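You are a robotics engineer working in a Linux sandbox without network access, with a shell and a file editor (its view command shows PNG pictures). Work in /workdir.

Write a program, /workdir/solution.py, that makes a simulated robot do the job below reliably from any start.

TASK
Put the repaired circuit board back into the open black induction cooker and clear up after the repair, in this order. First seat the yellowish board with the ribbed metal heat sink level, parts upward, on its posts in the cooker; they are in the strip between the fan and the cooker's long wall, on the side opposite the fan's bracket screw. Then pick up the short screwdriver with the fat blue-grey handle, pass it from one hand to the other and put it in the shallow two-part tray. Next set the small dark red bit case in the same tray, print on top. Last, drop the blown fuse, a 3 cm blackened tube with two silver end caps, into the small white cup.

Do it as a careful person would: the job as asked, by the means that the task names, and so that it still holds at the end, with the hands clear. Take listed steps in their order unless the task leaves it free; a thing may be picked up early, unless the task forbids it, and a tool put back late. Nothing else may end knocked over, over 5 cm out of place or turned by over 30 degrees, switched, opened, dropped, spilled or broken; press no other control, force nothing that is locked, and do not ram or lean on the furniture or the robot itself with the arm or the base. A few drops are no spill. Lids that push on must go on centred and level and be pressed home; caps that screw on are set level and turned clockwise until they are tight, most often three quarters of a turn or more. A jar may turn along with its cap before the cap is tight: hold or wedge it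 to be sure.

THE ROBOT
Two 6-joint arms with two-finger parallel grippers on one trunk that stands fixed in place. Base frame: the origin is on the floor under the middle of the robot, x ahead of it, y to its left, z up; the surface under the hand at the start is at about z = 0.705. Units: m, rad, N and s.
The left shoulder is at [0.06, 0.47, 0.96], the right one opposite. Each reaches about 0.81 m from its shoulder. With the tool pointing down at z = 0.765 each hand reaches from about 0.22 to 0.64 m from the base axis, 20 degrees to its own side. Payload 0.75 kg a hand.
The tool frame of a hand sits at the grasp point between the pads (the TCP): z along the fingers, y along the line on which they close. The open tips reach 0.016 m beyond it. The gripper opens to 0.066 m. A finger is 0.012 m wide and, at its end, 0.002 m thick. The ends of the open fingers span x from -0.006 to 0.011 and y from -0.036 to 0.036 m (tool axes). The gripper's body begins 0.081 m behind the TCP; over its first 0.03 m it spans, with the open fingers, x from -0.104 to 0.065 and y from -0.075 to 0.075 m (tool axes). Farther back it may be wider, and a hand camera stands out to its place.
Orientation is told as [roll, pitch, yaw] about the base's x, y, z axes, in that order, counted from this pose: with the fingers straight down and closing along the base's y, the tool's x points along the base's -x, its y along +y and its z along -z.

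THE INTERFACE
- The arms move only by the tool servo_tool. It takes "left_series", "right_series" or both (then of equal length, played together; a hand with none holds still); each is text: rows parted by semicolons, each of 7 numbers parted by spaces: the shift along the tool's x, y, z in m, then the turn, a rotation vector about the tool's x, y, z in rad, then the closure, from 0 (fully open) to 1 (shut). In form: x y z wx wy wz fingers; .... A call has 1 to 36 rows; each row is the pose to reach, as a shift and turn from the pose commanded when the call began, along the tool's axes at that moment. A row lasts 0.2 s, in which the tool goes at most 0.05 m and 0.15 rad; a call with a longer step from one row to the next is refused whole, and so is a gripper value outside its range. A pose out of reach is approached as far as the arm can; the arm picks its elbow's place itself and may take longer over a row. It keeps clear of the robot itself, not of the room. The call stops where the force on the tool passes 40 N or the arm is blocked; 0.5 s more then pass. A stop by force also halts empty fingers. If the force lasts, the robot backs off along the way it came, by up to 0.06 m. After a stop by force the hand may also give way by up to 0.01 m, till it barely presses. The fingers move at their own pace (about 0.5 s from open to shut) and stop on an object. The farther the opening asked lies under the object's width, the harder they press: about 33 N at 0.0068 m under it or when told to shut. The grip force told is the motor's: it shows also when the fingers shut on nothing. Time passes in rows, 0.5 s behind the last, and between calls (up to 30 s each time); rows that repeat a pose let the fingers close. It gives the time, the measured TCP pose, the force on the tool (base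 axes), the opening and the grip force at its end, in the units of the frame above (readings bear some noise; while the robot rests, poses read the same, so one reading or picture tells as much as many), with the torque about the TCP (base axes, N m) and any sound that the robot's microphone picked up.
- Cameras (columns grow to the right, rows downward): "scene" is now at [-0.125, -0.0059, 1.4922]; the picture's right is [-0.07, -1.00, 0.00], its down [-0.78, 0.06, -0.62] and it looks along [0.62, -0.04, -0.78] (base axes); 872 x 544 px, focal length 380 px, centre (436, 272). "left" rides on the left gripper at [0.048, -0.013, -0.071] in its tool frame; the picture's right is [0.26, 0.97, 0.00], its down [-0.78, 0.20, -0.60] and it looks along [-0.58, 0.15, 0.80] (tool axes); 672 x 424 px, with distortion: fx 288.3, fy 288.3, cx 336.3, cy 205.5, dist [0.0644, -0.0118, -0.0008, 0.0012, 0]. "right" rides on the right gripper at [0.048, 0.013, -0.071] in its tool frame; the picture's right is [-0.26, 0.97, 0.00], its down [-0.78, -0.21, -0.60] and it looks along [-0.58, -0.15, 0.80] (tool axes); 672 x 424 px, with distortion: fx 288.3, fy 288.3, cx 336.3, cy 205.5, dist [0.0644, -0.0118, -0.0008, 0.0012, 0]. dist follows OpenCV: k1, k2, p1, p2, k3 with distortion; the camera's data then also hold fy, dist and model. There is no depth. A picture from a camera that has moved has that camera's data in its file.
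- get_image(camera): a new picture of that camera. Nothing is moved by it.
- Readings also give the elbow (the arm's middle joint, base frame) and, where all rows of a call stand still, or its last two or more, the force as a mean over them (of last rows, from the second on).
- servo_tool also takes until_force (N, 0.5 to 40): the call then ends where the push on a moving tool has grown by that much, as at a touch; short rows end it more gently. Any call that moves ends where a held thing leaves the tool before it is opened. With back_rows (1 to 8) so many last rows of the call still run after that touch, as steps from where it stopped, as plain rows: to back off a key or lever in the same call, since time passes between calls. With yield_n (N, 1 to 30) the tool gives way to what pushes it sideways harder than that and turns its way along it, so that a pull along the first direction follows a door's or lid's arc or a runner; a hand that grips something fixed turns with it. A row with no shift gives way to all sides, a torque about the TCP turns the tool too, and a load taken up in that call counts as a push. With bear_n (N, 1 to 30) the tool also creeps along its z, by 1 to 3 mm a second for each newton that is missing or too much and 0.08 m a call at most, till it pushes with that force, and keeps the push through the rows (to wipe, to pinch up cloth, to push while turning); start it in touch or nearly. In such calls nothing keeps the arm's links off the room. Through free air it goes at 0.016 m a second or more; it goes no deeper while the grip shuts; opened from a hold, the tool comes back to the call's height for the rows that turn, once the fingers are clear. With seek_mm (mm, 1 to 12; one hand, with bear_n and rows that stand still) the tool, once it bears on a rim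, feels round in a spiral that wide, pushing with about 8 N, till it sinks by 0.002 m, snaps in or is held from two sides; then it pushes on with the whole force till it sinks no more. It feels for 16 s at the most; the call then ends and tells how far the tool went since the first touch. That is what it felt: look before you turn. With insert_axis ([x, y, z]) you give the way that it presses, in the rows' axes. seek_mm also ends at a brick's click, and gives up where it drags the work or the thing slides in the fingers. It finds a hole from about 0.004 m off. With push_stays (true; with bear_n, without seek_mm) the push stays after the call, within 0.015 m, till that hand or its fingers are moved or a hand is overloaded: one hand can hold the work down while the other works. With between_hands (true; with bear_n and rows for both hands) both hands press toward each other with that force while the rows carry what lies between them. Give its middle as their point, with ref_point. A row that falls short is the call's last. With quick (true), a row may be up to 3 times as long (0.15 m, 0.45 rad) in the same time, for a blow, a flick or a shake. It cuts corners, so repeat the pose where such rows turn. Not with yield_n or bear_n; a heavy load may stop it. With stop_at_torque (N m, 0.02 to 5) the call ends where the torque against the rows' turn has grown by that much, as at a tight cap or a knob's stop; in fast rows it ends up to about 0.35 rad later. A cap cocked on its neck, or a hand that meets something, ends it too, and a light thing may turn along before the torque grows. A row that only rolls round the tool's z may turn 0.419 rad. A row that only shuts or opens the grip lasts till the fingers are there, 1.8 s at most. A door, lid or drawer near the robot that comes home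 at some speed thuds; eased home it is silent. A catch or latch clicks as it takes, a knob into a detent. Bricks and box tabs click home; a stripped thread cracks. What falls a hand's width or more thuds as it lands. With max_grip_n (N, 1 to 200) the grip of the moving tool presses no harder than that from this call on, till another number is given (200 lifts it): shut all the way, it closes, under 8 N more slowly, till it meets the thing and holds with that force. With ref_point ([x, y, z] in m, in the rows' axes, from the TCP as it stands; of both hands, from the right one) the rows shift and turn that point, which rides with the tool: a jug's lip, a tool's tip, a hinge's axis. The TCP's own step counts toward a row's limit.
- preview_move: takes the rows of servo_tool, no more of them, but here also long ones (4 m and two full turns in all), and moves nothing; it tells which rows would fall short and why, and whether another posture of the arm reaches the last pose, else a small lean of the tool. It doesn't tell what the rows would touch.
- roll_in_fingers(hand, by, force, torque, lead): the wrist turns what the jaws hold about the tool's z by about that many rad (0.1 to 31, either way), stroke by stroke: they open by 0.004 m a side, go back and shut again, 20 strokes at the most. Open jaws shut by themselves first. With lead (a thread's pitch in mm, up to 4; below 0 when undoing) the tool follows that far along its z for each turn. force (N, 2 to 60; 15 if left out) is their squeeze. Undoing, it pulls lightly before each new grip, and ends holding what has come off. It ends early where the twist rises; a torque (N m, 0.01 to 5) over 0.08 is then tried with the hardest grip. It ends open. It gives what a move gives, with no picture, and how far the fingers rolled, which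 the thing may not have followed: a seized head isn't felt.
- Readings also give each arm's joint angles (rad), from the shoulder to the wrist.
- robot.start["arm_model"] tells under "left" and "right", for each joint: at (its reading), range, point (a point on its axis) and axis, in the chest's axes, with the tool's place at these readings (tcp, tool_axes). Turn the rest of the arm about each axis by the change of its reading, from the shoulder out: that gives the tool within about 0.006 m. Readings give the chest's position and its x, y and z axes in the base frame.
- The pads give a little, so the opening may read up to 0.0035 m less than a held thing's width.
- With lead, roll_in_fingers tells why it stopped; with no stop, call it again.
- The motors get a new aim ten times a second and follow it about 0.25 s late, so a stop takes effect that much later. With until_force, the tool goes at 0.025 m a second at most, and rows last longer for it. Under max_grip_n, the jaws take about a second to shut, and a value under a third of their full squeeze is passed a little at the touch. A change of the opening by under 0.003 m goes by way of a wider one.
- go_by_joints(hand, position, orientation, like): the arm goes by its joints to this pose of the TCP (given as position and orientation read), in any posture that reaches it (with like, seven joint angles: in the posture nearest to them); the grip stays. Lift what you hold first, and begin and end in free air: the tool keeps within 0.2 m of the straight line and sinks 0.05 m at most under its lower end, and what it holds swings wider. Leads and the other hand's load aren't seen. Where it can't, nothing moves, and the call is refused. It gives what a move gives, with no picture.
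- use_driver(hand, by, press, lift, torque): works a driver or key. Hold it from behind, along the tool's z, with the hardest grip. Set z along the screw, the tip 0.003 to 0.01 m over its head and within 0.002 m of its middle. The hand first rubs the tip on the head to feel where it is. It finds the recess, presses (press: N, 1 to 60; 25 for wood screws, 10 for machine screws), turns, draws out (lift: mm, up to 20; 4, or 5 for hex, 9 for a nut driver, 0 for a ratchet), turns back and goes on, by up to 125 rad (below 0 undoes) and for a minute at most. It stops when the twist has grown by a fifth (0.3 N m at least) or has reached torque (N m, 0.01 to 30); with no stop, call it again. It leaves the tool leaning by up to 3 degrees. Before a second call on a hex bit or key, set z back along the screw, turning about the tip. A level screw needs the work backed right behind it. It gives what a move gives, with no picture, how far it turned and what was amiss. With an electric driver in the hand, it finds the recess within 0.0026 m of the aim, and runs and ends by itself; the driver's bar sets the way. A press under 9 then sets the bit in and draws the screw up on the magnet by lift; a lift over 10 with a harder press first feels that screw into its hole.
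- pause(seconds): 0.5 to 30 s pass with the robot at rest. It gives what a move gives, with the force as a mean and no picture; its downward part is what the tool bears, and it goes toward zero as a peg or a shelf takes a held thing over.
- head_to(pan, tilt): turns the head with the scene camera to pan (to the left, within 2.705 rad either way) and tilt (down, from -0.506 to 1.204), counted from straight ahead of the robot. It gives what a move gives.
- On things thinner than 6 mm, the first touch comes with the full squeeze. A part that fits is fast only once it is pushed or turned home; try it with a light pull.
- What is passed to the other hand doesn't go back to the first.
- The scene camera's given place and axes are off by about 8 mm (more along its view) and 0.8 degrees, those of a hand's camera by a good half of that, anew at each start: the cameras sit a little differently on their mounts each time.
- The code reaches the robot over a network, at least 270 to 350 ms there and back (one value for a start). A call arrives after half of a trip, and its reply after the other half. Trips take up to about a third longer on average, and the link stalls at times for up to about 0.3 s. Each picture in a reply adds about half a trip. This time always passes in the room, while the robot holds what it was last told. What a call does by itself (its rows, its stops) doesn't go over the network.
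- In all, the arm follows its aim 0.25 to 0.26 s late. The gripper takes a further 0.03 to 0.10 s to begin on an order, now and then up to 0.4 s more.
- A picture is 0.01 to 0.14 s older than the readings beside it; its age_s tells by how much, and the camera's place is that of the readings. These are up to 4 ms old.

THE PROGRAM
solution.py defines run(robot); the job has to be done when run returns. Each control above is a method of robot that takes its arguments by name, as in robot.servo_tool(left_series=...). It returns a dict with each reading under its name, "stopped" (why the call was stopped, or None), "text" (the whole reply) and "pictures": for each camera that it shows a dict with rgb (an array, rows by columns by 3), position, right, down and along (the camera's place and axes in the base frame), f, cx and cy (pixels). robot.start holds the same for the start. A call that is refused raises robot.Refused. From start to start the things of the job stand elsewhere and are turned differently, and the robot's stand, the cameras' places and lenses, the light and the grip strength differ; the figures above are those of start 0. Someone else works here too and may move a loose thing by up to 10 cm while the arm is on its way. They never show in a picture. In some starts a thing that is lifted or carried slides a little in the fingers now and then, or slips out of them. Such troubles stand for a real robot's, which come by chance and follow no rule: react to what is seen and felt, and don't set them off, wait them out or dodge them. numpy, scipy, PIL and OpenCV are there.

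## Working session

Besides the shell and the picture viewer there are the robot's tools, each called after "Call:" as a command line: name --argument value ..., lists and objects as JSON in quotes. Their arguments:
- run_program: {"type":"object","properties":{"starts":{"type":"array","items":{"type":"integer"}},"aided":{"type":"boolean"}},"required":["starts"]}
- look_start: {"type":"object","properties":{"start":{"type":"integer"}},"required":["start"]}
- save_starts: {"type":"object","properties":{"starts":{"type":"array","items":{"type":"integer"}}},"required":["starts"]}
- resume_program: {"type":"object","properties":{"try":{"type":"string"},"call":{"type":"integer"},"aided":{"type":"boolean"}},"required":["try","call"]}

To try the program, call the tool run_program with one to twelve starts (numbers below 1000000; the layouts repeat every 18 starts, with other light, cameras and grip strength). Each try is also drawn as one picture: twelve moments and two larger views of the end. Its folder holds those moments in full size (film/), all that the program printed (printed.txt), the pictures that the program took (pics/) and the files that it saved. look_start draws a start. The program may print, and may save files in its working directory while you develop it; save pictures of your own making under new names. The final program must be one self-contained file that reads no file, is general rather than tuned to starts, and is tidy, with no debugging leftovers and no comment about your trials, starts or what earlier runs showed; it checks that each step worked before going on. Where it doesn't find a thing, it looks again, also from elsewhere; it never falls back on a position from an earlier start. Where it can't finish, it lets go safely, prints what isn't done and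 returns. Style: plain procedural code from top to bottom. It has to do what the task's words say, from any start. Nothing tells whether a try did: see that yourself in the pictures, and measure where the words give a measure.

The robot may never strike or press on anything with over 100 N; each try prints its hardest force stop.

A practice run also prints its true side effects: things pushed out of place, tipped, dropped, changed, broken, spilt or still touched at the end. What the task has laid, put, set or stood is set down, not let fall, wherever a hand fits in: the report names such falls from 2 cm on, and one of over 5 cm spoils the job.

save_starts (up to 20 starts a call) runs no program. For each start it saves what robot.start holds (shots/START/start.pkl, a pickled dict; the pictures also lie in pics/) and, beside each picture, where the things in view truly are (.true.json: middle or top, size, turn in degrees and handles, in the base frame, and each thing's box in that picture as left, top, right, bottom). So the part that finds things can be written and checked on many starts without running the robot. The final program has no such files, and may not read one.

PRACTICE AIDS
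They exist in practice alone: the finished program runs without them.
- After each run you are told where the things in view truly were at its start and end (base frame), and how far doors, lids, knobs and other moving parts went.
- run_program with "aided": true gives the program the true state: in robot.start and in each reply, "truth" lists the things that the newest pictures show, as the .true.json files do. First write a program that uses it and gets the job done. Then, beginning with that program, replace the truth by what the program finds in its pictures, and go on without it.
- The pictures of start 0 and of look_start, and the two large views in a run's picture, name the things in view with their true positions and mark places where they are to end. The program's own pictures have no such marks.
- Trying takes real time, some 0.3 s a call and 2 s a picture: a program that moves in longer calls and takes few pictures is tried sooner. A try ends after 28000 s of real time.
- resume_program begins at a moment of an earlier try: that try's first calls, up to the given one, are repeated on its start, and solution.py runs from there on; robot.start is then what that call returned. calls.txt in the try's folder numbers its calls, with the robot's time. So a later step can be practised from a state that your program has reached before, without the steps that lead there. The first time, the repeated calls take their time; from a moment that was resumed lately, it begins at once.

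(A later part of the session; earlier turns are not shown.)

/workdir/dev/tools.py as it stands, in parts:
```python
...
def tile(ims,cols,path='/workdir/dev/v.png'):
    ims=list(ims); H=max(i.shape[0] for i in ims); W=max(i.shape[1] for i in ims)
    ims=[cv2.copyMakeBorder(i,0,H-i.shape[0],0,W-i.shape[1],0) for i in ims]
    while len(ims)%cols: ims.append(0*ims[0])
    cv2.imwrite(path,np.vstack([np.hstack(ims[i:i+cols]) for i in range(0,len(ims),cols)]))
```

View /workdir/dev/v.png

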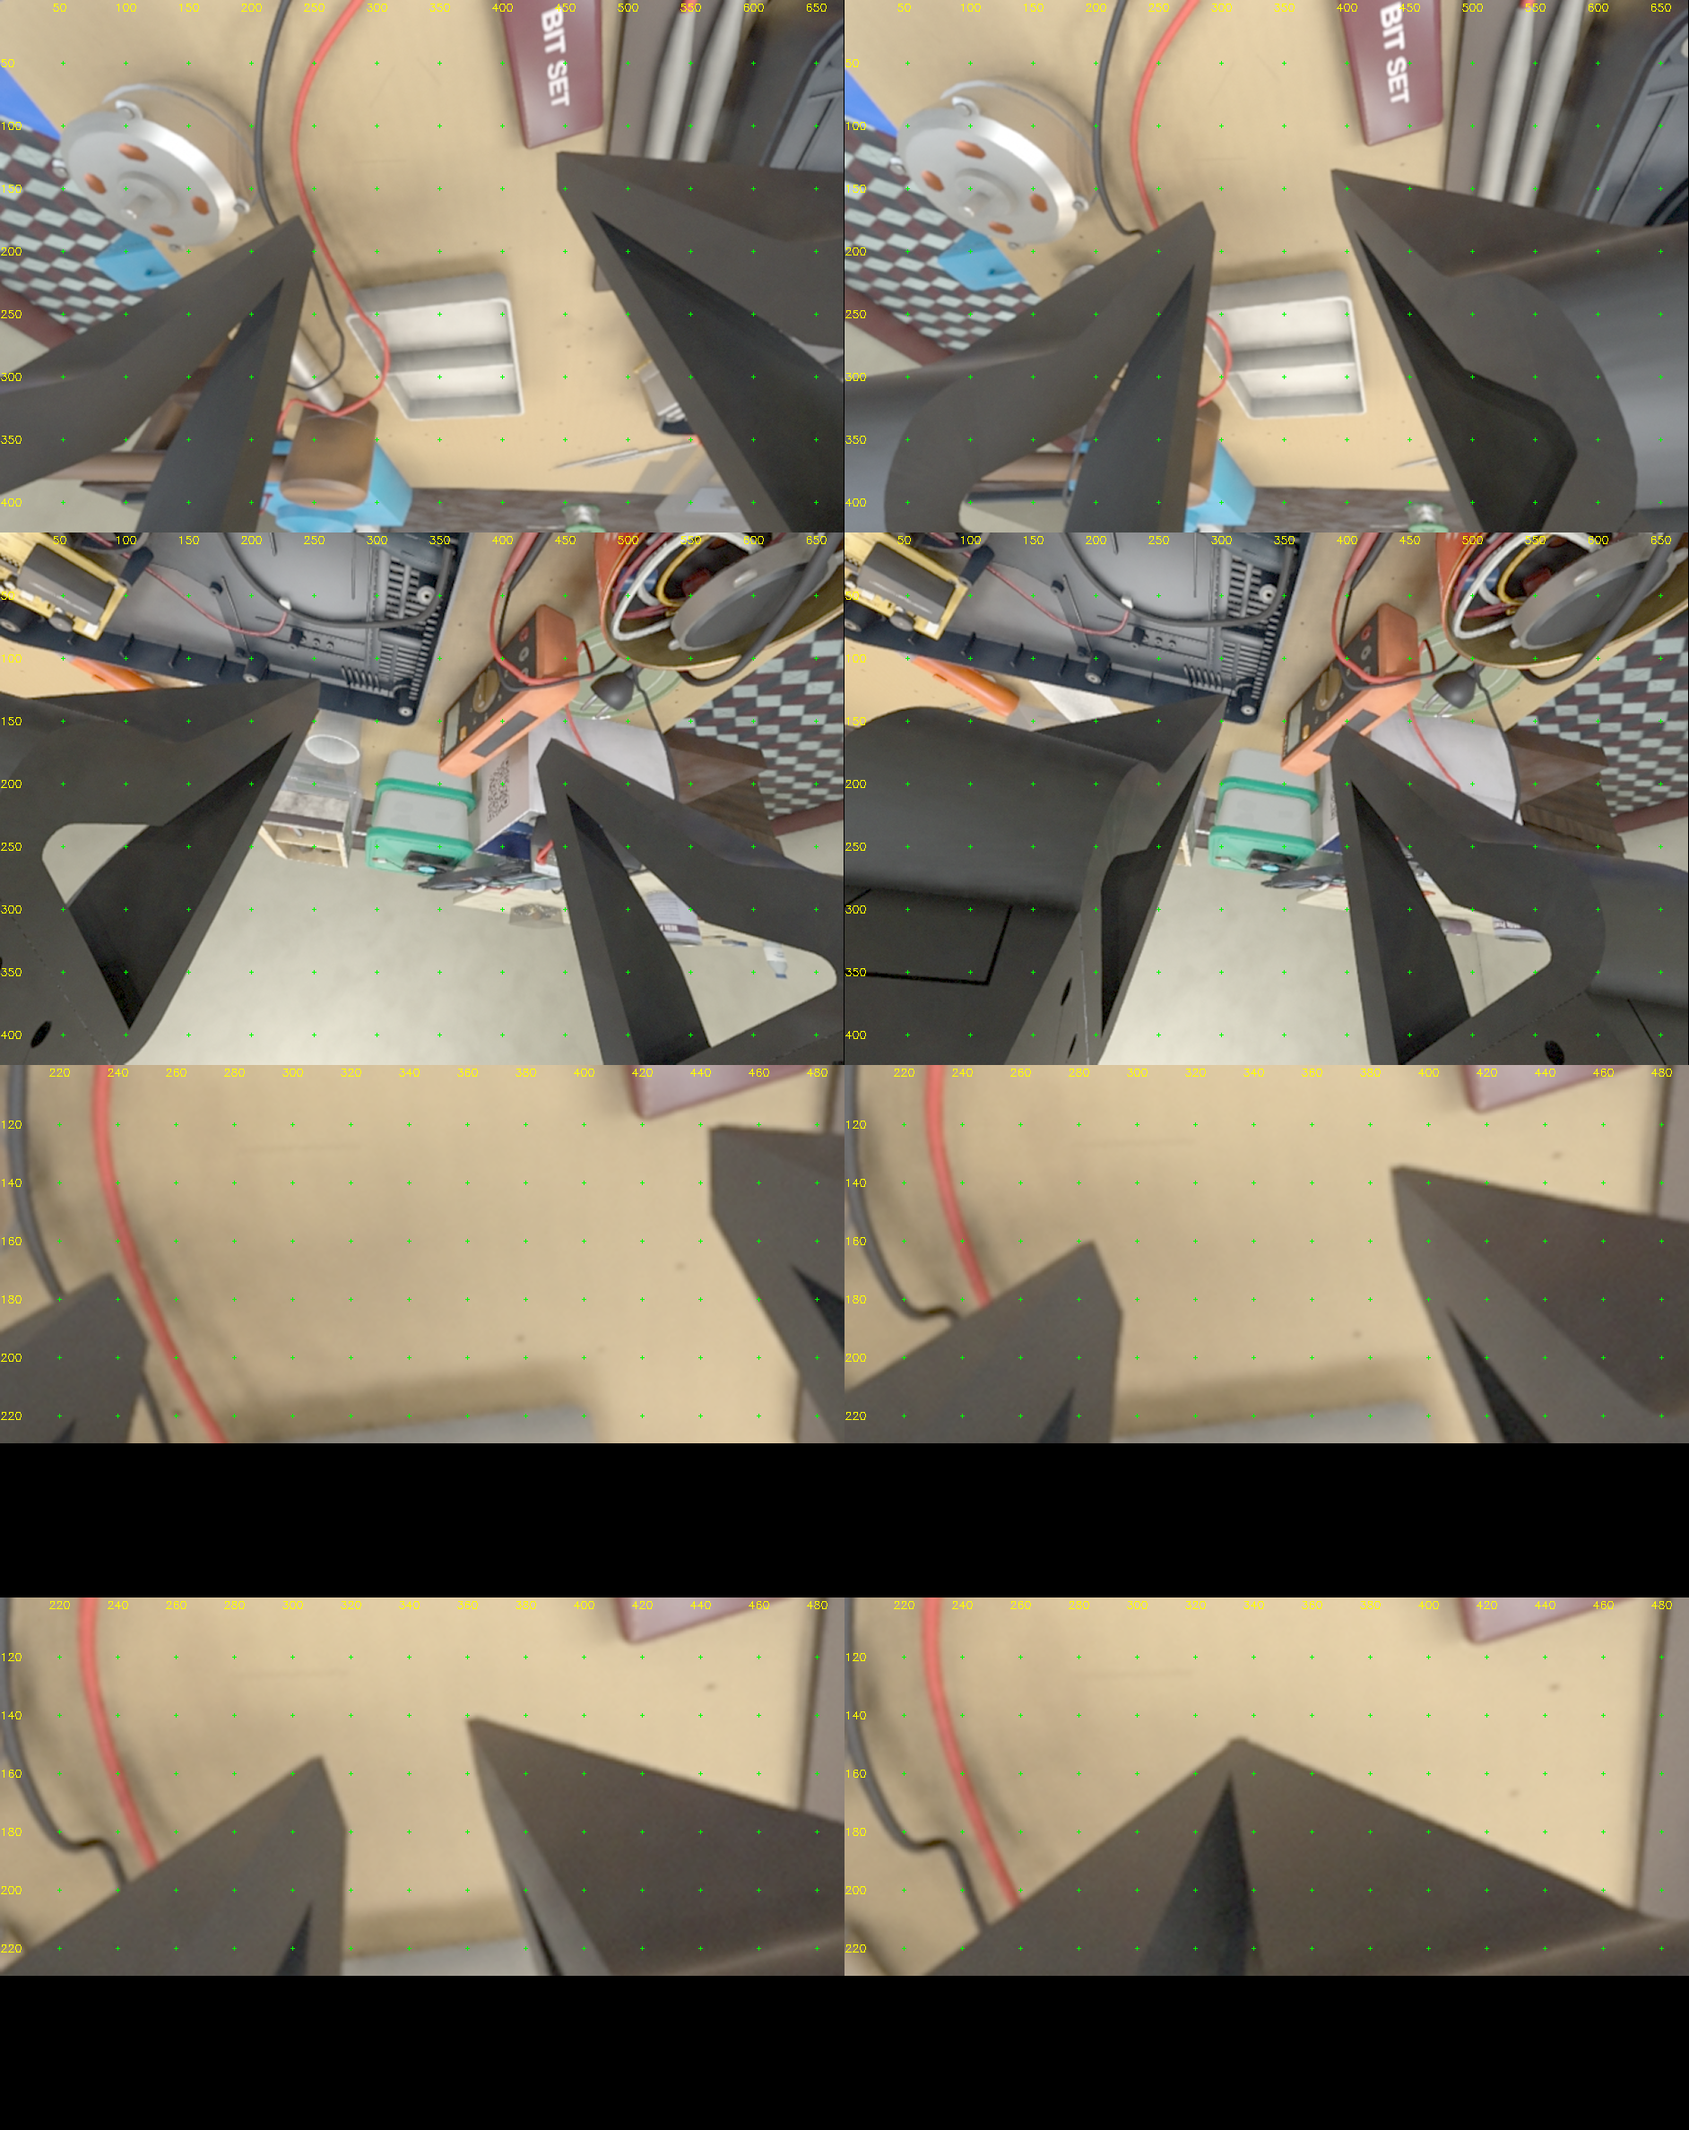

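```bash
cd /workdir; ls; ls dev runs; cat dev/base.py; cat dev/tools.py
```

```text
dev
pics
runs
shots
solution.py
start0
dev:
I0.pkl
I1.pkl
L.pkl
base.py
feat.pkl
m0.png
m1.png
map0.pkl
map1.pkl
mont.py
sfm.pkl
sfm.py
sfm2.py
t1.py
t2.py
t3.py
t4.py
t5.py
t6.py
t7.py
t8.py
t9.py
tab.py
tools.py
v.png
v2.png

runs:
002_start0
003_start2
004_start2
005_start1
005_start13
005_start14
import numpy as np, cv2, pickle
from scipy.spatial.transform import Rotation as Rot
R0 = np.diag([-1.0, 1.0, -1.0])
SIDE = {'left': 1, 'right': -1}
def Rz(a): return Rot.from_rotvec([0,0,a]).as_matrix()
def Ry(a): return Rot.from_rotvec([0,a,0]).as_matrix()
def Rx(a): return Rot.from_rotvec([a,0,0]).as_matrix()
def rot_of(o): return Rot.from_euler('xyz', o).as_matrix() @ R0
def pose(r, h): return np.array(r[h+'_position'], float), rot_of(r[h+'_orientation'])
def qread(r,h):
    q=np.array(r[h+'_joint angles'])[[0,1,3,4,5,6]]
    if h=='left': q=q*[-1,1,1,-1,1,-1]
    return q
UP=np.hypot(0.3,0.06); BEND=np.arctan2(0.06,0.3)
def fk(h,q):
    S=np.array([0.06,0.47*SIDE[h],0.96]); A=Rz(q[0])@Ry(q[1]); e=S+A@[0.06,0,0.3]
    A=A@Ry(q[2]); w=e+A@[0,0,0.3]; R=A@Rz(q[3])@Ry(q[4])@Rz(q[5])
    return w+0.2*R[:,2],R
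def ik(h,p,R):
    w=np.array(p)-0.2*R[:,2]-[0.06,0.47*SIDE[h],0.96]
    d=np.linalg.norm(w)
    if d>UP+0.3: return None
    q0=np.arctan2(w[1],w[0]); a=np.arctan2(np.hypot(w[0],w[1]),w[2])
    q1=a-np.arccos((d*d+UP*UP-0.09)/(2*d*UP))-BEND
    q2=np.arccos((d*d-UP*UP-0.09)/(0.6*UP))+BEND
    M=(Rz(q0)@Ry(q1+q2)).T@R
    return np.array([q0,q1,q2,np.arctan2(M[1,2],M[0,2]),np.arccos(M[2,2]),np.arctan2(M[2,1],-M[2,0])])
S = {'log':[], 'pics':[]}
def init(robot):
    S['r']=robot.start; S['g']={'left':0,'right':0}; S['cmd']={h:pose(robot.start,h) for h in SIDE}
def move(robot, goals, grip=None, step=0.03, turn=0.12, hold=0, **kw):
    n = 1; d = {}
    for h, (p, R) in goals.items():
        p0, Rc = S['cmd'][h]
        dp = Rc.T @ (np.array(p) - p0); w = Rot.from_matrix(Rc.T @ R).as_rotvec()
        d[h] = (dp, w); n = max(n, int(np.ceil(np.linalg.norm(dp)/step)), int(np.ceil(np.linalg.norm(w)/turn)))
        S['cmd'][h]=(np.array(p,float),R)
    a = {}
    for h, (dp, w) in d.items():
        g = S['g'][h] if grip is None else grip
        S['g'][h] = g
        a[h+'_series'] = ';'.join(' '.join('%.6f' % v for v in [*(dp*min(k,n)/n), *(w*min(k,n)/n), g]) for k in range(1, n+1+hold))
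    S['r'] = robot.servo_tool(**a, **kw)
    S['log'].append((dict(S['cmd']), S['r']))
    if S['r']['stopped'] or 'reach' in S['r']['text'] or 'clear' in S['r']['text']: print('!!', S['r']['stopped'], [l for l in S['r']['text'].split('\n') if 'reach' in l or 'clear' in l])
    return S['r']
def shot(robot,c):
    q=robot.get_image(camera=c); S['pics'].append((c,q['pictures'][c],S['r'],q.get('truth'))); return q
def keep():
    pickle.dump((S['log'],S['pics']), open('log.pkl', 'wb'))
LAG={h:np.array([[-3,-15,-8,-9,-6,-2],[4,20,11,0,8,8]])*1e-3 for h in SIDE}
def goto(robot,h,p,R,tol=0.0015,tries=3,**kw):
    qt=ik(h,p,R)
    for k in range(tries):
        q=ik(h,*pose(S['r'],h)); qc=ik(h,*S['cmd'][h]); d=qt-q
        c=np.where(d>0.0015,qt-LAG[h][0],np.where(d<-0.0015,qt-LAG[h][1],qc))
        r=move(robot,{h:fk(h,c)},**kw); q2=ik(h,*pose(r,h))
        for j in range(6):
            if abs(q2[j]-q[j])>0.003:
                s=0 if q2[j]>q[j] else 1
                LAG[h][s,j]+=0.7*(q2[j]-c[j]-LAG[h][s,j])
        e=pose(r,h)[0]-p
        if np.linalg.norm(e)<tol: break
    S.setdefault('err',[]).append((h,k+1,e))
def down(yaw,tilt,head=None):
    head=yaw if head is None else head
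    return Rz(head)@Ry(-tilt)@Rz(yaw-head)@R0
exec(open('/workdir/dev/base.py').read())
np.set_printoptions(precision=4,suppress=True,linewidth=200)
K=np.array([[288.3,0,336.3],[0,288.3,205.5],[0,0,1]]); D=np.array([0.0644,-0.0118,-0.0008,0.0012,0])
def proj(P,X):
    c=(np.asarray(X,float)-P[0])@P[1]; z=np.maximum(c[...,2],1e-6); x=c[...,0]/z; y=c[...,1]/z; r=x*x+y*y
    k=1+D[0]*r+D[1]*r*r
    u=288.3*(x*k+2*D[2]*x*y+D[3]*(r+2*x*x))+336.3; v=288.3*(y*k+D[2]*(r+2*y*y)+2*D[3]*x*y)+205.5
    bad=(r>3)|(c[...,2]<0.01)
    return np.stack([np.where(bad,-1e4,u),np.where(bad,-1e4,v)],-1)
def ray(P,uv):
    n=cv2.undistortPoints(np.array(uv,float).reshape(-1,1,2),K,D)[0,0]; d=P[1]@np.r_[n,1]; return d/np.linalg.norm(d)
def tri(obs):
    A=np.zeros((3,3));b=np.zeros(3)
    for P,uv in obs:
        d=ray(P,uv); M=np.eye(3)-np.outer(d,d); A+=M; b+=M@P[0]
    X=np.linalg.solve(A,b); return X,[round(float(np.linalg.norm(proj(P,X)-uv)),1) for P,uv in obs]
def ortho(im,P,o,ex,ey,xr,yr,res,grid=0.01,gamma=1):
    xs=np.arange(xr[0],xr[1],res); ys=np.arange(yr[1],yr[0],-res)
    X=np.array(o)+xs[None,:,None]*np.array(ex)+ys[:,None,None]*np.array(ey); uv=proj(P,X).astype(np.float32)
    out=cv2.remap(np.ascontiguousarray(im[:,:,::-1]),uv[...,0],uv[...,1],cv2.INTER_CUBIC)
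    out=(255*(out/255.)**gamma).astype(np.uint8)
    if grid:
        for g in np.arange(np.ceil(xr[0]/grid-1e-6),xr[1]/grid)*grid:
            c=int(round((g-xr[0])/res)); 
            cv2.putText(out,'%d'%round(g*1000),(c-10,12),0,0.4,(0,255,255),1)
            for g2 in np.arange(np.ceil(yr[0]/grid-1e-6),yr[1]/grid)*grid:
                r=int(round((yr[1]-g2)/res)); cv2.drawMarker(out,(c,r),(0,255,0),cv2.MARKER_CROSS,4)
                if abs(g-xr[0])<grid-1e-6: cv2.putText(out,'%d'%round(g2*1000),(2,r+4),0,0.4,(0,255,255),1)
    return out
def tile(ims,cols,path='/workdir/dev/v.png'):
    ims=list(ims); H=max(i.shape[0] for i in ims); W=max(i.shape[1] for i in ims)
    ims=[cv2.copyMakeBorder(i,0,H-i.shape[0],0,W-i.shape[1],0) for i in ims]
    while len(ims)%cols: ims.append(0*ims[0])
    cv2.imwrite(path,np.vstack([np.hstack(ims[i:i+cols]) for i in range(0,len(ims),cols)]))
```

View /workdir/start0/pics/000_scene.png

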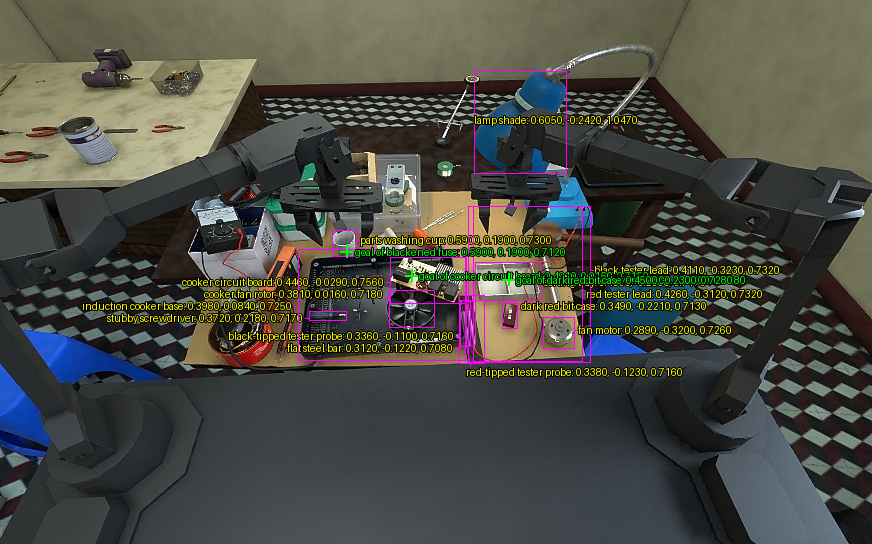

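```bash
cd /workdir; cat dev/t6.py; echo ------; cat dev/t8.py; echo -----; cat shots/0/pics/*scene.true.json | head -c 3000; ls shots/0/pics; python -c "
import pickle
I=pickle.load(open('dev/I1.pkl','rb'))
print(len(I), I[0].keys())
"
```

```text
exec(open('dev/tools.py').read())
I=pickle.load(open('dev/I0.pkl','rb')); L0=pickle.load(open('dev/L.pkl','rb'))
Pold,_=pickle.load(open('dev/sfm.pkl','rb'))
A=Rz(np.radians(2)); o=np.array([0.398,0.084,0.735]); rad={'fan':0.0135,'screw':0.004}; L={}
def blob(a,X,r):
    uv=proj(a['P'],X)
    if not(12<uv[0]<660 and 12<uv[1]<412): return
    v=a['P'][0]-X
    if v[2]/np.linalg.norm(v)<0.5: return
    res=r/12; im=ortho(a['rgb'],a['P'],X,[1,0,0],[0,1,0],(-24*res,24.5*res),(-24.5*res,24*res),res,0)
    g=im.astype(float).min(2); yy,xx=np.mgrid[-24:25,-24:25]; rr=np.hypot(xx,yy)
    fg=np.percentile(g[rr<12],70); bg=np.median(g[(rr>17)&(rr<20)])
    if fg<1.6*bg+10: return
    w=np.clip((g-bg)/(fg-bg)*3-1,0,1)*(rr<18); m=cv2.morphologyEx(w,cv2.MORPH_CLOSE,cv2.getStructuringElement(cv2.MORPH_ELLIPSE,(13,13)))
    if m.sum()<200: return
    return proj(a['P'],X+np.array([(m*xx).sum(),-(m*yy).sum(),0])/m.sum()*res)
for n,X in L0.items():
    X=tri([(a['P'],proj(Pold[a['i']],X)) for a in I if a['run'].endswith('t2') and 0<proj(Pold[a['i']],X)[0]<672 and 0<proj(Pold[a['i']],X)[1]<424])[0]
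    for it in range(5):
        obs=[(a['P'],blob(a,X,rad.get(n,0.0045))) for a in I if a['cnt']>50]; obs=[b for b in obs if b[1] is not None]; X,e=tri(obs)
        for k in range(3): X,e=tri([a for a in obs if np.linalg.norm(proj(a[0],X)-a[1])<max(0.6,2*np.median(e))])
    L[n]=X; print(n,1000*(X-o)@A,len(e),np.median(e))
B=np.array([L[n] for n in ('FL','FM','FR','NR','NM','NL')]); c=B.mean(0); nz=np.linalg.svd(B-c)[2][2]; nz*=np.sign(nz[2]); print(nz,1000*(B-c)@nz)
ey=L['FL']-L['FR']+L['NL']-L['NR']; ey-=nz*(ey@nz); ey/=np.linalg.norm(ey); F=np.c_[np.cross(ey,nz),ey,nz]; c=np.mean([L[n] for n in ('FL','FR','NR','NL')],0)
for n in L: print(n,1000*(L[n]-c)@F)
for a in I: a['P']=((a['P'][0]-c)@F,F.T@a['P'][1])
pickle.dump(I,open('dev/I1.pkl','wb')); d,X,pi=pickle.load(open('dev/map0.pkl','rb')); X=(X-c)@F; pickle.dump((d,X,pi),open('dev/map1.pkl','wb'))
t=X[(X[:,1]<-0.2)|(X[:,0]>0.15)][:,2]; print(np.histogram(1000*t,np.arange(-40,-20,1)))
def mosaic(o,xr,yr,res,minc=0.8,grid=0.02,gamma=0.6,sel=lambda a:True):
    st=[]
    for a in I:
        if a['cnt']<50 or a['moved'] or not sel(a): continue
        m=np.ones((424,672,3),np.uint8)*255; cv2.fillPoly(m,[np.array([[0,120],[255,105],[265,150],[120,424],[0,424]] if a['h']=='left' else [[672,105],[415,105],[410,150],[560,424],[672,424]])],(0,0,0)); cv2.fillPoly(m,[np.array([[410,170],[440,155],[672,270],[672,424],[460,424]] if a['h']=='left' else [[265,170],[240,155],[0,260],[0,424],[215,424]])],(0,0,0))
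        im=ortho(a['rgb'],a['P'],o,[1,0,0],[0,1,0],xr,yr,res,0).astype(np.float32); mm=ortho(m,a['P'],o,[1,0,0],[0,1,0],xr,yr,res,0)[...,0]>250
        xs=np.arange(xr[0],xr[1],res); ys=np.arange(yr[1],yr[0],-res); v=a['P'][0]-o; cs=v[2]/np.sqrt((xs[None]-v[0])**2+(ys[:,None]-v[1])**2+v[2]**2)
        w=mm*cs**8/(v[2]/cs)**3; st=[st[0]+im*w[...,None],st[1]+w] if st else [im*w[...,None],w]
    out=(255*(st[0]/(st[1][...,None]+1e-9)/255)**gamma).astype(np.uint8)
    for g in np.arange(np.ceil(xr[0]/grid-1e-6),xr[1]/grid)*grid:
        c=int(round((g-xr[0])/res)); cv2.putText(out,'%d'%round(g*1000),(c-10,12),0,0.4,(0,255,255),1)
        for g2 in np.arange(np.ceil(yr[0]/grid-1e-6),yr[1]/grid)*grid:
            r=int(round((yr[1]-g2)/res)); cv2.drawMarker(out,(c,r),(0,255,0),cv2.MARKER_CROSS,4); cv2.putText(out,'%d'%round(g2*1000),(2,r+4),0,0.4,(0,255,255),1)
    return out
tile([mosaic(np.array([0,0,z]),(-0.17,0.17),(-0.21,0.21),0.0004) for z in (0.009,-0.022)],2)
------
exec(open('dev/tools.py').read())
from scipy.optimize import least_squares
np.set_printoptions(formatter={'float':lambda v:'%5.1f'%v})
I=pickle.load(open('dev/I1.pkl','rb')); A=Rz(np.radians(2)); O=np.array([0.398,0.084,0.739])+A@[0.0046,-0.0003,0]
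def mount(s): return np.array([0.0476,-0.0127*s,-0.071]),Rot.from_matrix([[0.2557*s,-0.7762,-0.5763],[0.9667,0.205*s,0.1528*s],[0,-0.596,0.803]]).as_matrix()
def torque(h,q):
    A=Rz(q[0])@Ry(q[1]); e=A@[0.06,0,0.3]; ax=Rz(q[0])[:,1]; B=A@Ry(q[2]); w=e+B@[0,0,0.3]; C=B@Rz(q[3]); R=C@Ry(q[4])@Rz(q[5])
    ms=[(0.8,e*0.7),(0.7,(e+w)/2),(0.7,w+R@[-0.02,0,0.1])]; g=np.array([0,0,-9.8])
    t=lambda o,a,k: sum(np.cross(p-o,m*g)@a for m,p in ms[k:])
    return np.array([0,t(0,ax,0),t(e,ax,1),t(w,B[:,2],2),t(w,C[:,1],2),t(w,R[:,2],2)])
names=dict(dq=[.04]*6,ct=[.01]*3,cr=[.04]*3,bt=[.02]*3,br=[.04]*3,sag=[.01]*3+[.05]*3,gain=[.02]*6,sc=[.005])
def unpack(x,use):
    d={k:np.zeros(len(v)) for k,v in names.items()}; i=0
    for k in use: d[k]=x[i:i+len(names[k])]*names[k]; i+=len(names[k])
    return d
for run in ['runs/005_start14','runs/005_start1','runs/005_start13','runs/004_start2']:
  for h in ['right','left']:
    Ds=[]; m=mount(SIDE[h])
    for a in I:
        if a['run']!=run or a['h']!=h or a['cnt']<60: continue
        Rr=a['P0'][1]@m[1].T; pr=a['P0'][0]+a['off']-Rr@m[0]; q=ik(h,pr,Rr); Ds.append((q,torque(h,q),O+a['off']+A@a['P'][0],A@a['P'][1],O+a['off']))
    def res(x,use):
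        d=unpack(x,use); out=[]; Bm=Rot.from_rotvec(d['br']).as_matrix(); Cm=Rot.from_rotvec(d['cr']).as_matrix()
        for q,t,pc,Rc,o in Ds:
            p,R=fk(h,q+d['dq']+d['sag']*(t-[0,7.5,3,0,0,0])+d['gain']*(q-[0,.7,1.2,0,1,0])); p=o+Bm@(p-o)+d['bt']; R=Bm@R@Cm
            e=np.r_[(pc+d['sc']*(pc-o)-p-R@(m[0]+d['ct']))/0.0004,Rot.from_matrix(Rc@(R@m[1]).T).as_rotvec()/0.0015]; out.append(e)
        return np.r_[np.ravel(out),x]
    print(run,h,len(Ds))
    for use in [['ct','cr','bt','br'],['dq','ct','cr','bt'],['dq','ct','cr','bt','br','sc'],['dq','ct','cr','bt','br','sag','sc'],['dq','ct','cr','bt','br','gain','sc']]:
        s=least_squares(res,np.zeros(sum(len(names[k]) for k in use)),args=(use,)); e=s.fun[:6*len(Ds)].reshape(-1,6); d=unpack(s.x,use)
        print('  %.2f %.2f'%(e[:,:3].std()*0.4,e[:,3:].std()*1.5),*[k+str(1000*d[k]) for k in use])
-----
{"time_s": 0.0, "things": [{"name": "cooker circuit board", "centre": [0.446, -0.029, 0.756], "size": [0.17, 0.082, 0.027], "yaw": -116.0, "tilt": 0, "foot_top_z": [0.743, 0.77], "box": [390, 257, 466, 303]}, {"name": "cooker's board posts", "top": [0.491, 0.015, 0.715], "size": [0.176, 0.088], "yaw": -88.0}, {"name": "stubby screwdriver", "centre": [0.372, 0.218, 0.717], "size": [0.088, 0.02, 0.02], "yaw": -90.0, "tilt": 3, "foot_top_z": [0.705, 0.73], "box": [309, 311, 346, 320]}, {"name": "sorting tray", "centre": [0.45, -0.23, 0.716], "size": [0.15, 0.1, 0.022], "yaw": -90.0, "tilt": 0, "foot_top_z": [0.705, 0.727], "box": [475, 262, 540, 300]}, {"name": "dark red bit case", "centre": [0.349, -0.221, 0.713], "size": [0.06, 0.03, 0.016], "yaw": -18.0, "tilt": 0, "foot_top_z": [0.705, 0.721], "box": [502, 303, 517, 328]}, {"name": "blackened fuse", "centre": [0.38, 0.139, 0.716], "size": [0.032, 0.006, 0.006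], "yaw": -90.0, "tilt": 17, "foot_top_z": [0.708, 0.723]}, {"name": "parts washing cup", "centre": [0.59, 0.19, 0.73], "size": [0.06, 0.058, 0.05], "yaw": -90.0, "tilt": 0, "foot_top_z": [0.705, 0.755], "box": [332, 230, 356, 256]}, {"name": "lamp shade", "centre": [0.605, -0.242, 1.047], "handles": [[0.516, -0.227, 1.001]], "moves": "turns", "axis": [1.0, 0.0, 0.0], "pivot": [0.605, -0.277, 1.155], "now": -0.0, "shut_open": [-25.0, 25.0], "box": [474, 71, 566, 173]}, {"name": "red-tipped tester probe", "centre": [0.338, -0.123, 0.716], "size": [0.126, 0.011, 0.011], "yaw": 3.0, "tilt": 1, "foot_top_z": [0.709, 0.723], "box": [466, 301, 475, 345]}, {"name": "black-tipped tester probe", "centre": [0.336, -0.11, 0.716], "size": [0.126, 0.011, 0.011], "yaw": 3.0, "tilt": 1, "foot_top_z": [0.709, 0.723], "box": [460, 300, 470, 346]}, {"name": "flat steel bar", "centre": [0.312, -0.122, 0.708], "size": [0.205, 0.036, 0.006], "yaw": -178.0, "tilt": 0, "foot_top_z": [0.705, 0.711], "box": [459, 295, 484, 363]}, {"name": "red tester lead", "centre": [0.426, -0.312, 0.732], "corners": [[0.67, -0.472, 0.751], [0.267, -0.125, 0.714], [0.235, -0.186, 0.707], [0.67, -0.472, 0.751]], "top_z": 0.773, "box": [473, 206, 582, 361]}, {"name": "black tester lead", "centre": [0.411, -0.323, 0.732], "corners": [[0.67, -0.492, 0.751], [0.266, -0.112, 0.714], [0.225, -0.192, 0.709], [0.655, -0.493, 0.768]], "top_z": 0.773, "box": [468, 206, 590, 362]}, {"name": "fan motor", "centre": [0.289, -0.32, 0.726], "size": [0.061, 0.061, 0.043], "yaw": -70.0, "tilt": 0, "foot_top_z": [0.705, 0.748], "box": [543, 317, 574, 348]}, {"name": "induction cooker base", "centre": [0.398, 0.084, 0.725], "size": [0.368, 0.283, 0.04], "yaw": -88.0, "tilt": 0, "foot_top_z": [0.705, 0.745], "box": [298, 249, 465, 360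]}, {"name": "cooker fan rotor", "centre": [0.381, 0.016, 0.718], "moves": "turns", "axis": [0.0, 0.0, 1.0], "pivot": [0.381, 0.016, 0.717], "now": -0.0, "shut_open": [0.0, 360.0], "box": [389, 290, 434, 327]}]}000_left.json
000_left.png
000_left.true.json
000_right.json
000_right.png
000_right.true.json
000_scene.json
000_scene.png
000_scene.true.json
162 dict_keys(['run', 'i', 'h', 'rgb', 'off', 'read', 'P0', 'moved', 'P', 'cnt'])
```

```bash
cd /workdir; cat > dev/a1.py <<'E'
exec(open('/workdir/dev/tools.py').read())
I=pickle.load(open('/workdir/dev/I1.pkl','rb'))
for k,d in enumerate(I):
    if d.get('P') is None or d['cnt']<60: continue
    p,R=d['P']; a=R[:,2]; t=(-0.0-p[2])/a[2]; c=p+t*a
    print(k,d['run'][-7:],d['h'][0],np.round(p*1000).astype(int),np.round(c[:2]*1000).astype(int),d['cnt'],'M' if d['moved'] else '',end=' | ')
E
python dev/a1.py | tr -s ' '
```

```text
1 start14 r [-143 -184 290] [ -1 -146] 165 | 2 start14 r [-149 -103 282] [34 13] 250 | 3 start14 r [-154 -71 213] [ 11 -90] 286 | 4 start14 r [-108 -90 188] [ -16 -206] 139 | 5 start14 r [-61 -82 187] [ -48 -223] 89 | 6 start14 r [-93 -96 163] [ 28 -160] 200 | 7 start14 r [ -40 -106 162] [ 105 -122] 234 | 8 start14 r [ -23 -139 165] [ 95 -92] 223 | 9 start14 r [ -10 -170 161] [ 67 -76] 254 | 10 start14 r [ 2 -190 176] [ 27 -61] 299 | 11 start14 r [ 4 -179 186] [-38 -51] 348 | 12 start14 r [ 30 -140 187] [-78 -59] 146 | 13 start14 r [ -56 -186 202] [-40 6] 264 | 14 start14 r [ -93 -138 195] [-34 71] 320 | 15 start14 r [ -94 -135 174] [-13 227] 245 | 16 start14 r [-120 -83 183] [ 67 128] 351 | 17 start14 r [-123 -57 199] [38 20] 329 | 18 start14 r [-123 -81 187] [ 82 102] 358 | 19 start14 r [-126 -135 206] [ 26 -119] 250 | 20 start14 r [-126 -250 165] [ -15 -191] 72 | 24 start14 l [-129 133 317]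 [14 89] 159 | 25 start14 l [-98 55 258] [ 24 -81] 285 | 26 start14 l [-80 26 189] [ -51 -100] 191 | 27 start14 l [-37 -10 168] [ 49 -89] 218 | 28 start14 l [ 22 -9 159] [ 54 -111] 176 | 29 start14 l [ 70 -8 157] [ 41 -116] 196 | 30 start14 l [ 77 -17 159] [-24 -68] 203 | 31 start14 l [ 39 61 200] [-21 -61] 114 | 32 start14 l [-29 -27 157] [ 88 -44] 177 | 33 start14 l [-58 -31 176] [54 53] 301 | 34 start14 l [-43 10 178] [-20 151] 269 | 35 start14 l [-14 62 127] [-34 161] 190 | 36 start14 l [-61 75 127] [ 12 140] 227 | 37 start14 l [-72 128 130] [ 20 103] 115 | 38 start14 l [-38 144 129] [-21 57] 113 | 39 start14 l [-61 105 181] [ -33 -120] 129 | 40 start14 l [-112 53 178] [ 29 -154] 201 | 41 start14 l [-118 24 192] [ 19 -64] 225 | 42 start14 l [-120 44 182] [ 48 -162] 195 | 43 start14 l [-61 55 179] [182 99] 220 | 44 start14 l [ 63 96 155] [223 78] 68 | 47 _start1 r [-136 -188 295] [ -1 -160] 187 | 48 _start1 r [-147 -110 283] [71 26] 276 | 49 _start1 r [-149 -75 216] [ 10 -101] 305 | 50 _start1 r [-105 -96 190] [ -22 -215] 140 | 51 _start1 r [-60 -86 190] [ -56 -231] 92 | 52 _start1 r [ -89 -102 165] [ 24 -170] 198 | 53 _start1 r [ -37 -111 165] [ 101 -132] 241 | 54 _start1 r [ -25 -149 157] [ 101 -100] 237 | 55 _start1 r [ -6 -173 176] [ 90 -65] 305 | 56 _start1 r [ 6 -191 175] [ 31 -72] 265 | 57 _start1 r [ 9 -178 187] [-31 -51] 301 | 58 _start1 r [ 31 -142 213] [-77 -35] 146 | 59 _start1 r [ -51 -187 206] [-33 2] 289 | 60 _start1 r [ -88 -141 205] [-24 71] 318 | 61 _start1 r [ -88 -136 178] [ -9 206] 282 | 62 _start1 r [-113 -87 188] [ 65 110] 334 | 63 _start1 r [-120 -63 200] [28 10] 294 | 64 _start1 r [-119 -86 185] [67 91] 360 | 65 _start1 r [-123 -140 211] [ 22 -129] 287 | 66 _start1 r [-120 -257 169] [ -13 -203] 96 | 67 _start1 r [-112 -287 130] [ 30 -285] 61 |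 70 _start1 l [-125 134 331] [ 7 95] 134 | 71 _start1 l [-97 61 270] [ 21 -73] 222 | 72 _start1 l [-79 34 199] [-51 -98] 147 | 73 _start1 l [-34 -5 181] [ 53 -84] 148 | 74 _start1 l [ 26 -2 169] [ 57 -112] 138 | 75 _start1 l [ 74 -1 168] [ 32 -116] 169 | 76 _start1 l [ 82 -9 168] [-36 -75] 171 | 77 _start1 l [ 41 69 208] [-27 -69] 89 | 78 _start1 l [-25 -22 172] [ 89 -34] 122 | 79 _start1 l [-54 -27 190] [46 67] 262 | 80 _start1 l [-37 16 189] [-33 165] 177 | 81 _start1 l [ -8 66 136] [-45 172] 137 | 82 _start1 l [-57 80 137] [ 7 154] 167 | 83 _start1 l [-69 132 142] [ 23 111] 101 | 84 _start1 l [-36 149 141] [-17 52] 87 | 85 _start1 l [-59 111 192] [ -27 -133] 104 | 86 _start1 l [-108 59 190] [ 39 -153] 179 | 87 _start1 l [-111 32 208] [ 24 -60] 217 | 88 _start1 l [-107 54 196] [ 76 -169] 215 | 89 _start1 l [-57 59 205] [205 117] 190 | 90 _start1 l [ 64 101 168] [227 87] 116 | 91 _start1 l [119 129 156] [256 60] 63 | 93 start13 r [-143 -184 294] [ -5 -141] 147 | 94 start13 r [-152 -107 281] [65 47] 215 | 95 start13 r [-153 -71 213] [ 9 -87] 263 | 96 start13 r [-107 -91 191] [ -18 -205] 118 | 97 start13 r [-61 -81 187] [ -50 -222] 67 | 98 start13 r [-93 -96 165] [ 27 -158] 159 | 99 start13 r [ -40 -106 166] [ 105 -122] 209 | 100 start13 r [ -28 -145 156] [102 -86] 192 | 101 start13 r [ -13 -172 165] [ 77 -63] 222 | 102 start13 r [ 2 -191 175] [ 25 -58] 241 | 103 start13 r [ 5 -178 185] [-41 -46] 271 | 104 start13 r [ 27 -143 191] [-80 -50] 105 | 105 start13 r [ -55 -188 204] [-42 15] 246 | 106 start13 r [ -95 -139 197] [-35 77] 248 | 107 start13 r [ -92 -135 176] [ -8 246] 161 | 108 start13 r [-116 -85 186] [ 73 132] 251 | 109 start13 r [-121 -58 202] [43 21] 257 | 110 start13 r [-121 -83 185] [85 97] 243 | 111 start13 r [-125 -136 209] [ 29 -117] 218 | 112 start13 r [-126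 -250 168] [ -14 -188] 63 | 116 start13 l [-122 134 331] [-3 82] 186 | 117 start13 l [-92 59 273] [ 18 -84] 273 | 118 start13 l [-76 31 201] [ -50 -109] 193 | 119 start13 l [-31 -4 183] [ 50 -88] 202 | 120 start13 l [ 29 -5 172] [ 56 -123] 187 | 121 start13 l [ 75 -2 168] [ 27 -129] 242 | 122 start13 l [ 82 -7 170] [-44 -86] 228 | 123 start13 l [ 40 67 209] [-32 -87] 116 | 124 start13 l [-18 -22 175] [ 89 -37] 177 | 125 start13 l [-47 -24 195] [41 62] 283 | 126 start13 l [-35 21 192] [-43 161] 223 | 127 start13 l [ -7 73 141] [-52 170] 173 | 128 start13 l [-50 82 143] [ 8 153] 214 | 129 start13 l [-65 133 144] [ 23 110] 129 | 130 start13 l [-37 147 141] [-17 48] 123 | 131 start13 l [-56 109 196] [ -19 -149] 148 | 132 start13 l [-101 60 197] [ 55 -164] 282 | 133 start13 l [-102 34 212] [ 33 -59] 265 | 134 start13 l [-95 57 199] [ 105 -168] 271 | 135 start13 l [-54 62 207] [182 117] 228 | 136 start13 l [ 69 105 170] [220 88] 108 | 137 start13 l [123 131 158] [260 57] 69 | 138 _start2 r [-120 -151 198] [ 28 -212] 109 | 139 _start2 r [-105 -108 247] [ 117 -113] 229 | 140 _start2 r [ -59 -157 174] [120 -81] 211 | 141 _start2 r [ -62 -112 138] [ 44 -182] 125 | 142 _start2 r [ -55 -131 112] [ 81 -113] 131 | 143 _start2 r [ -22 -238 169] [ -32 -122] 62 M | 144 _start2 r [-140 -73 180] [55 50] 209 M | 145 _start2 r [-149 -95 153] [ 11 -87] 103 M | 146 _start2 l [-76 102 261] [116 146] 127 M | 147 _start2 l [-44 72 295] [137 34] 209 M | 148 _start2 l [-45 42 220] [ 92 -50] 175 M | 149 _start2 l [-17 26 166] [ 91 -123] 105 M | 152 _start2 l [ 13 50 148] [142 5] 119 M | 153 _start2 l [ 4 59 174] [137 86] 142 M | 154 _start2 l [-80 74 139] [23 97] 119 M | 155 _start2 l [-78 102 111] [ 5 120] 78 M | 156 _start2 l [-41 155 135] [-19 53] 109 M | 157 _start2 l [-33 55 133] [-18 155] 175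 M | 158 _start2 l [-124 6 185] [-27 85] 178 M | 159 _start2 l [ 67 130 156] [257 65] 86 M | 160 _start2 l [-98 211 230] [91 27] 103 M | 161 _start2 l [-176 158 223] [295 219] 65 M | 
```

```bash
cd /workdir; cat > dev/a2.py <<'E'
exec(open('/workdir/dev/tools.py').read())
import sys
I=pickle.load(open('/workdir/dev/I1.pkl','rb'))
ks=[int(a) for a in sys.argv[1:]]
ims=[]
for k in ks:
    im=np.ascontiguousarray(I[k]['rgb'][:,:,::-1]); cv2.putText(im,str(k),(5,20),0,0.7,(0,255,255),2); ims.append(im)
tile(ims,2)
E
python dev/a2.py 2 7 142 29 36 43
```

```text
(no output)
```

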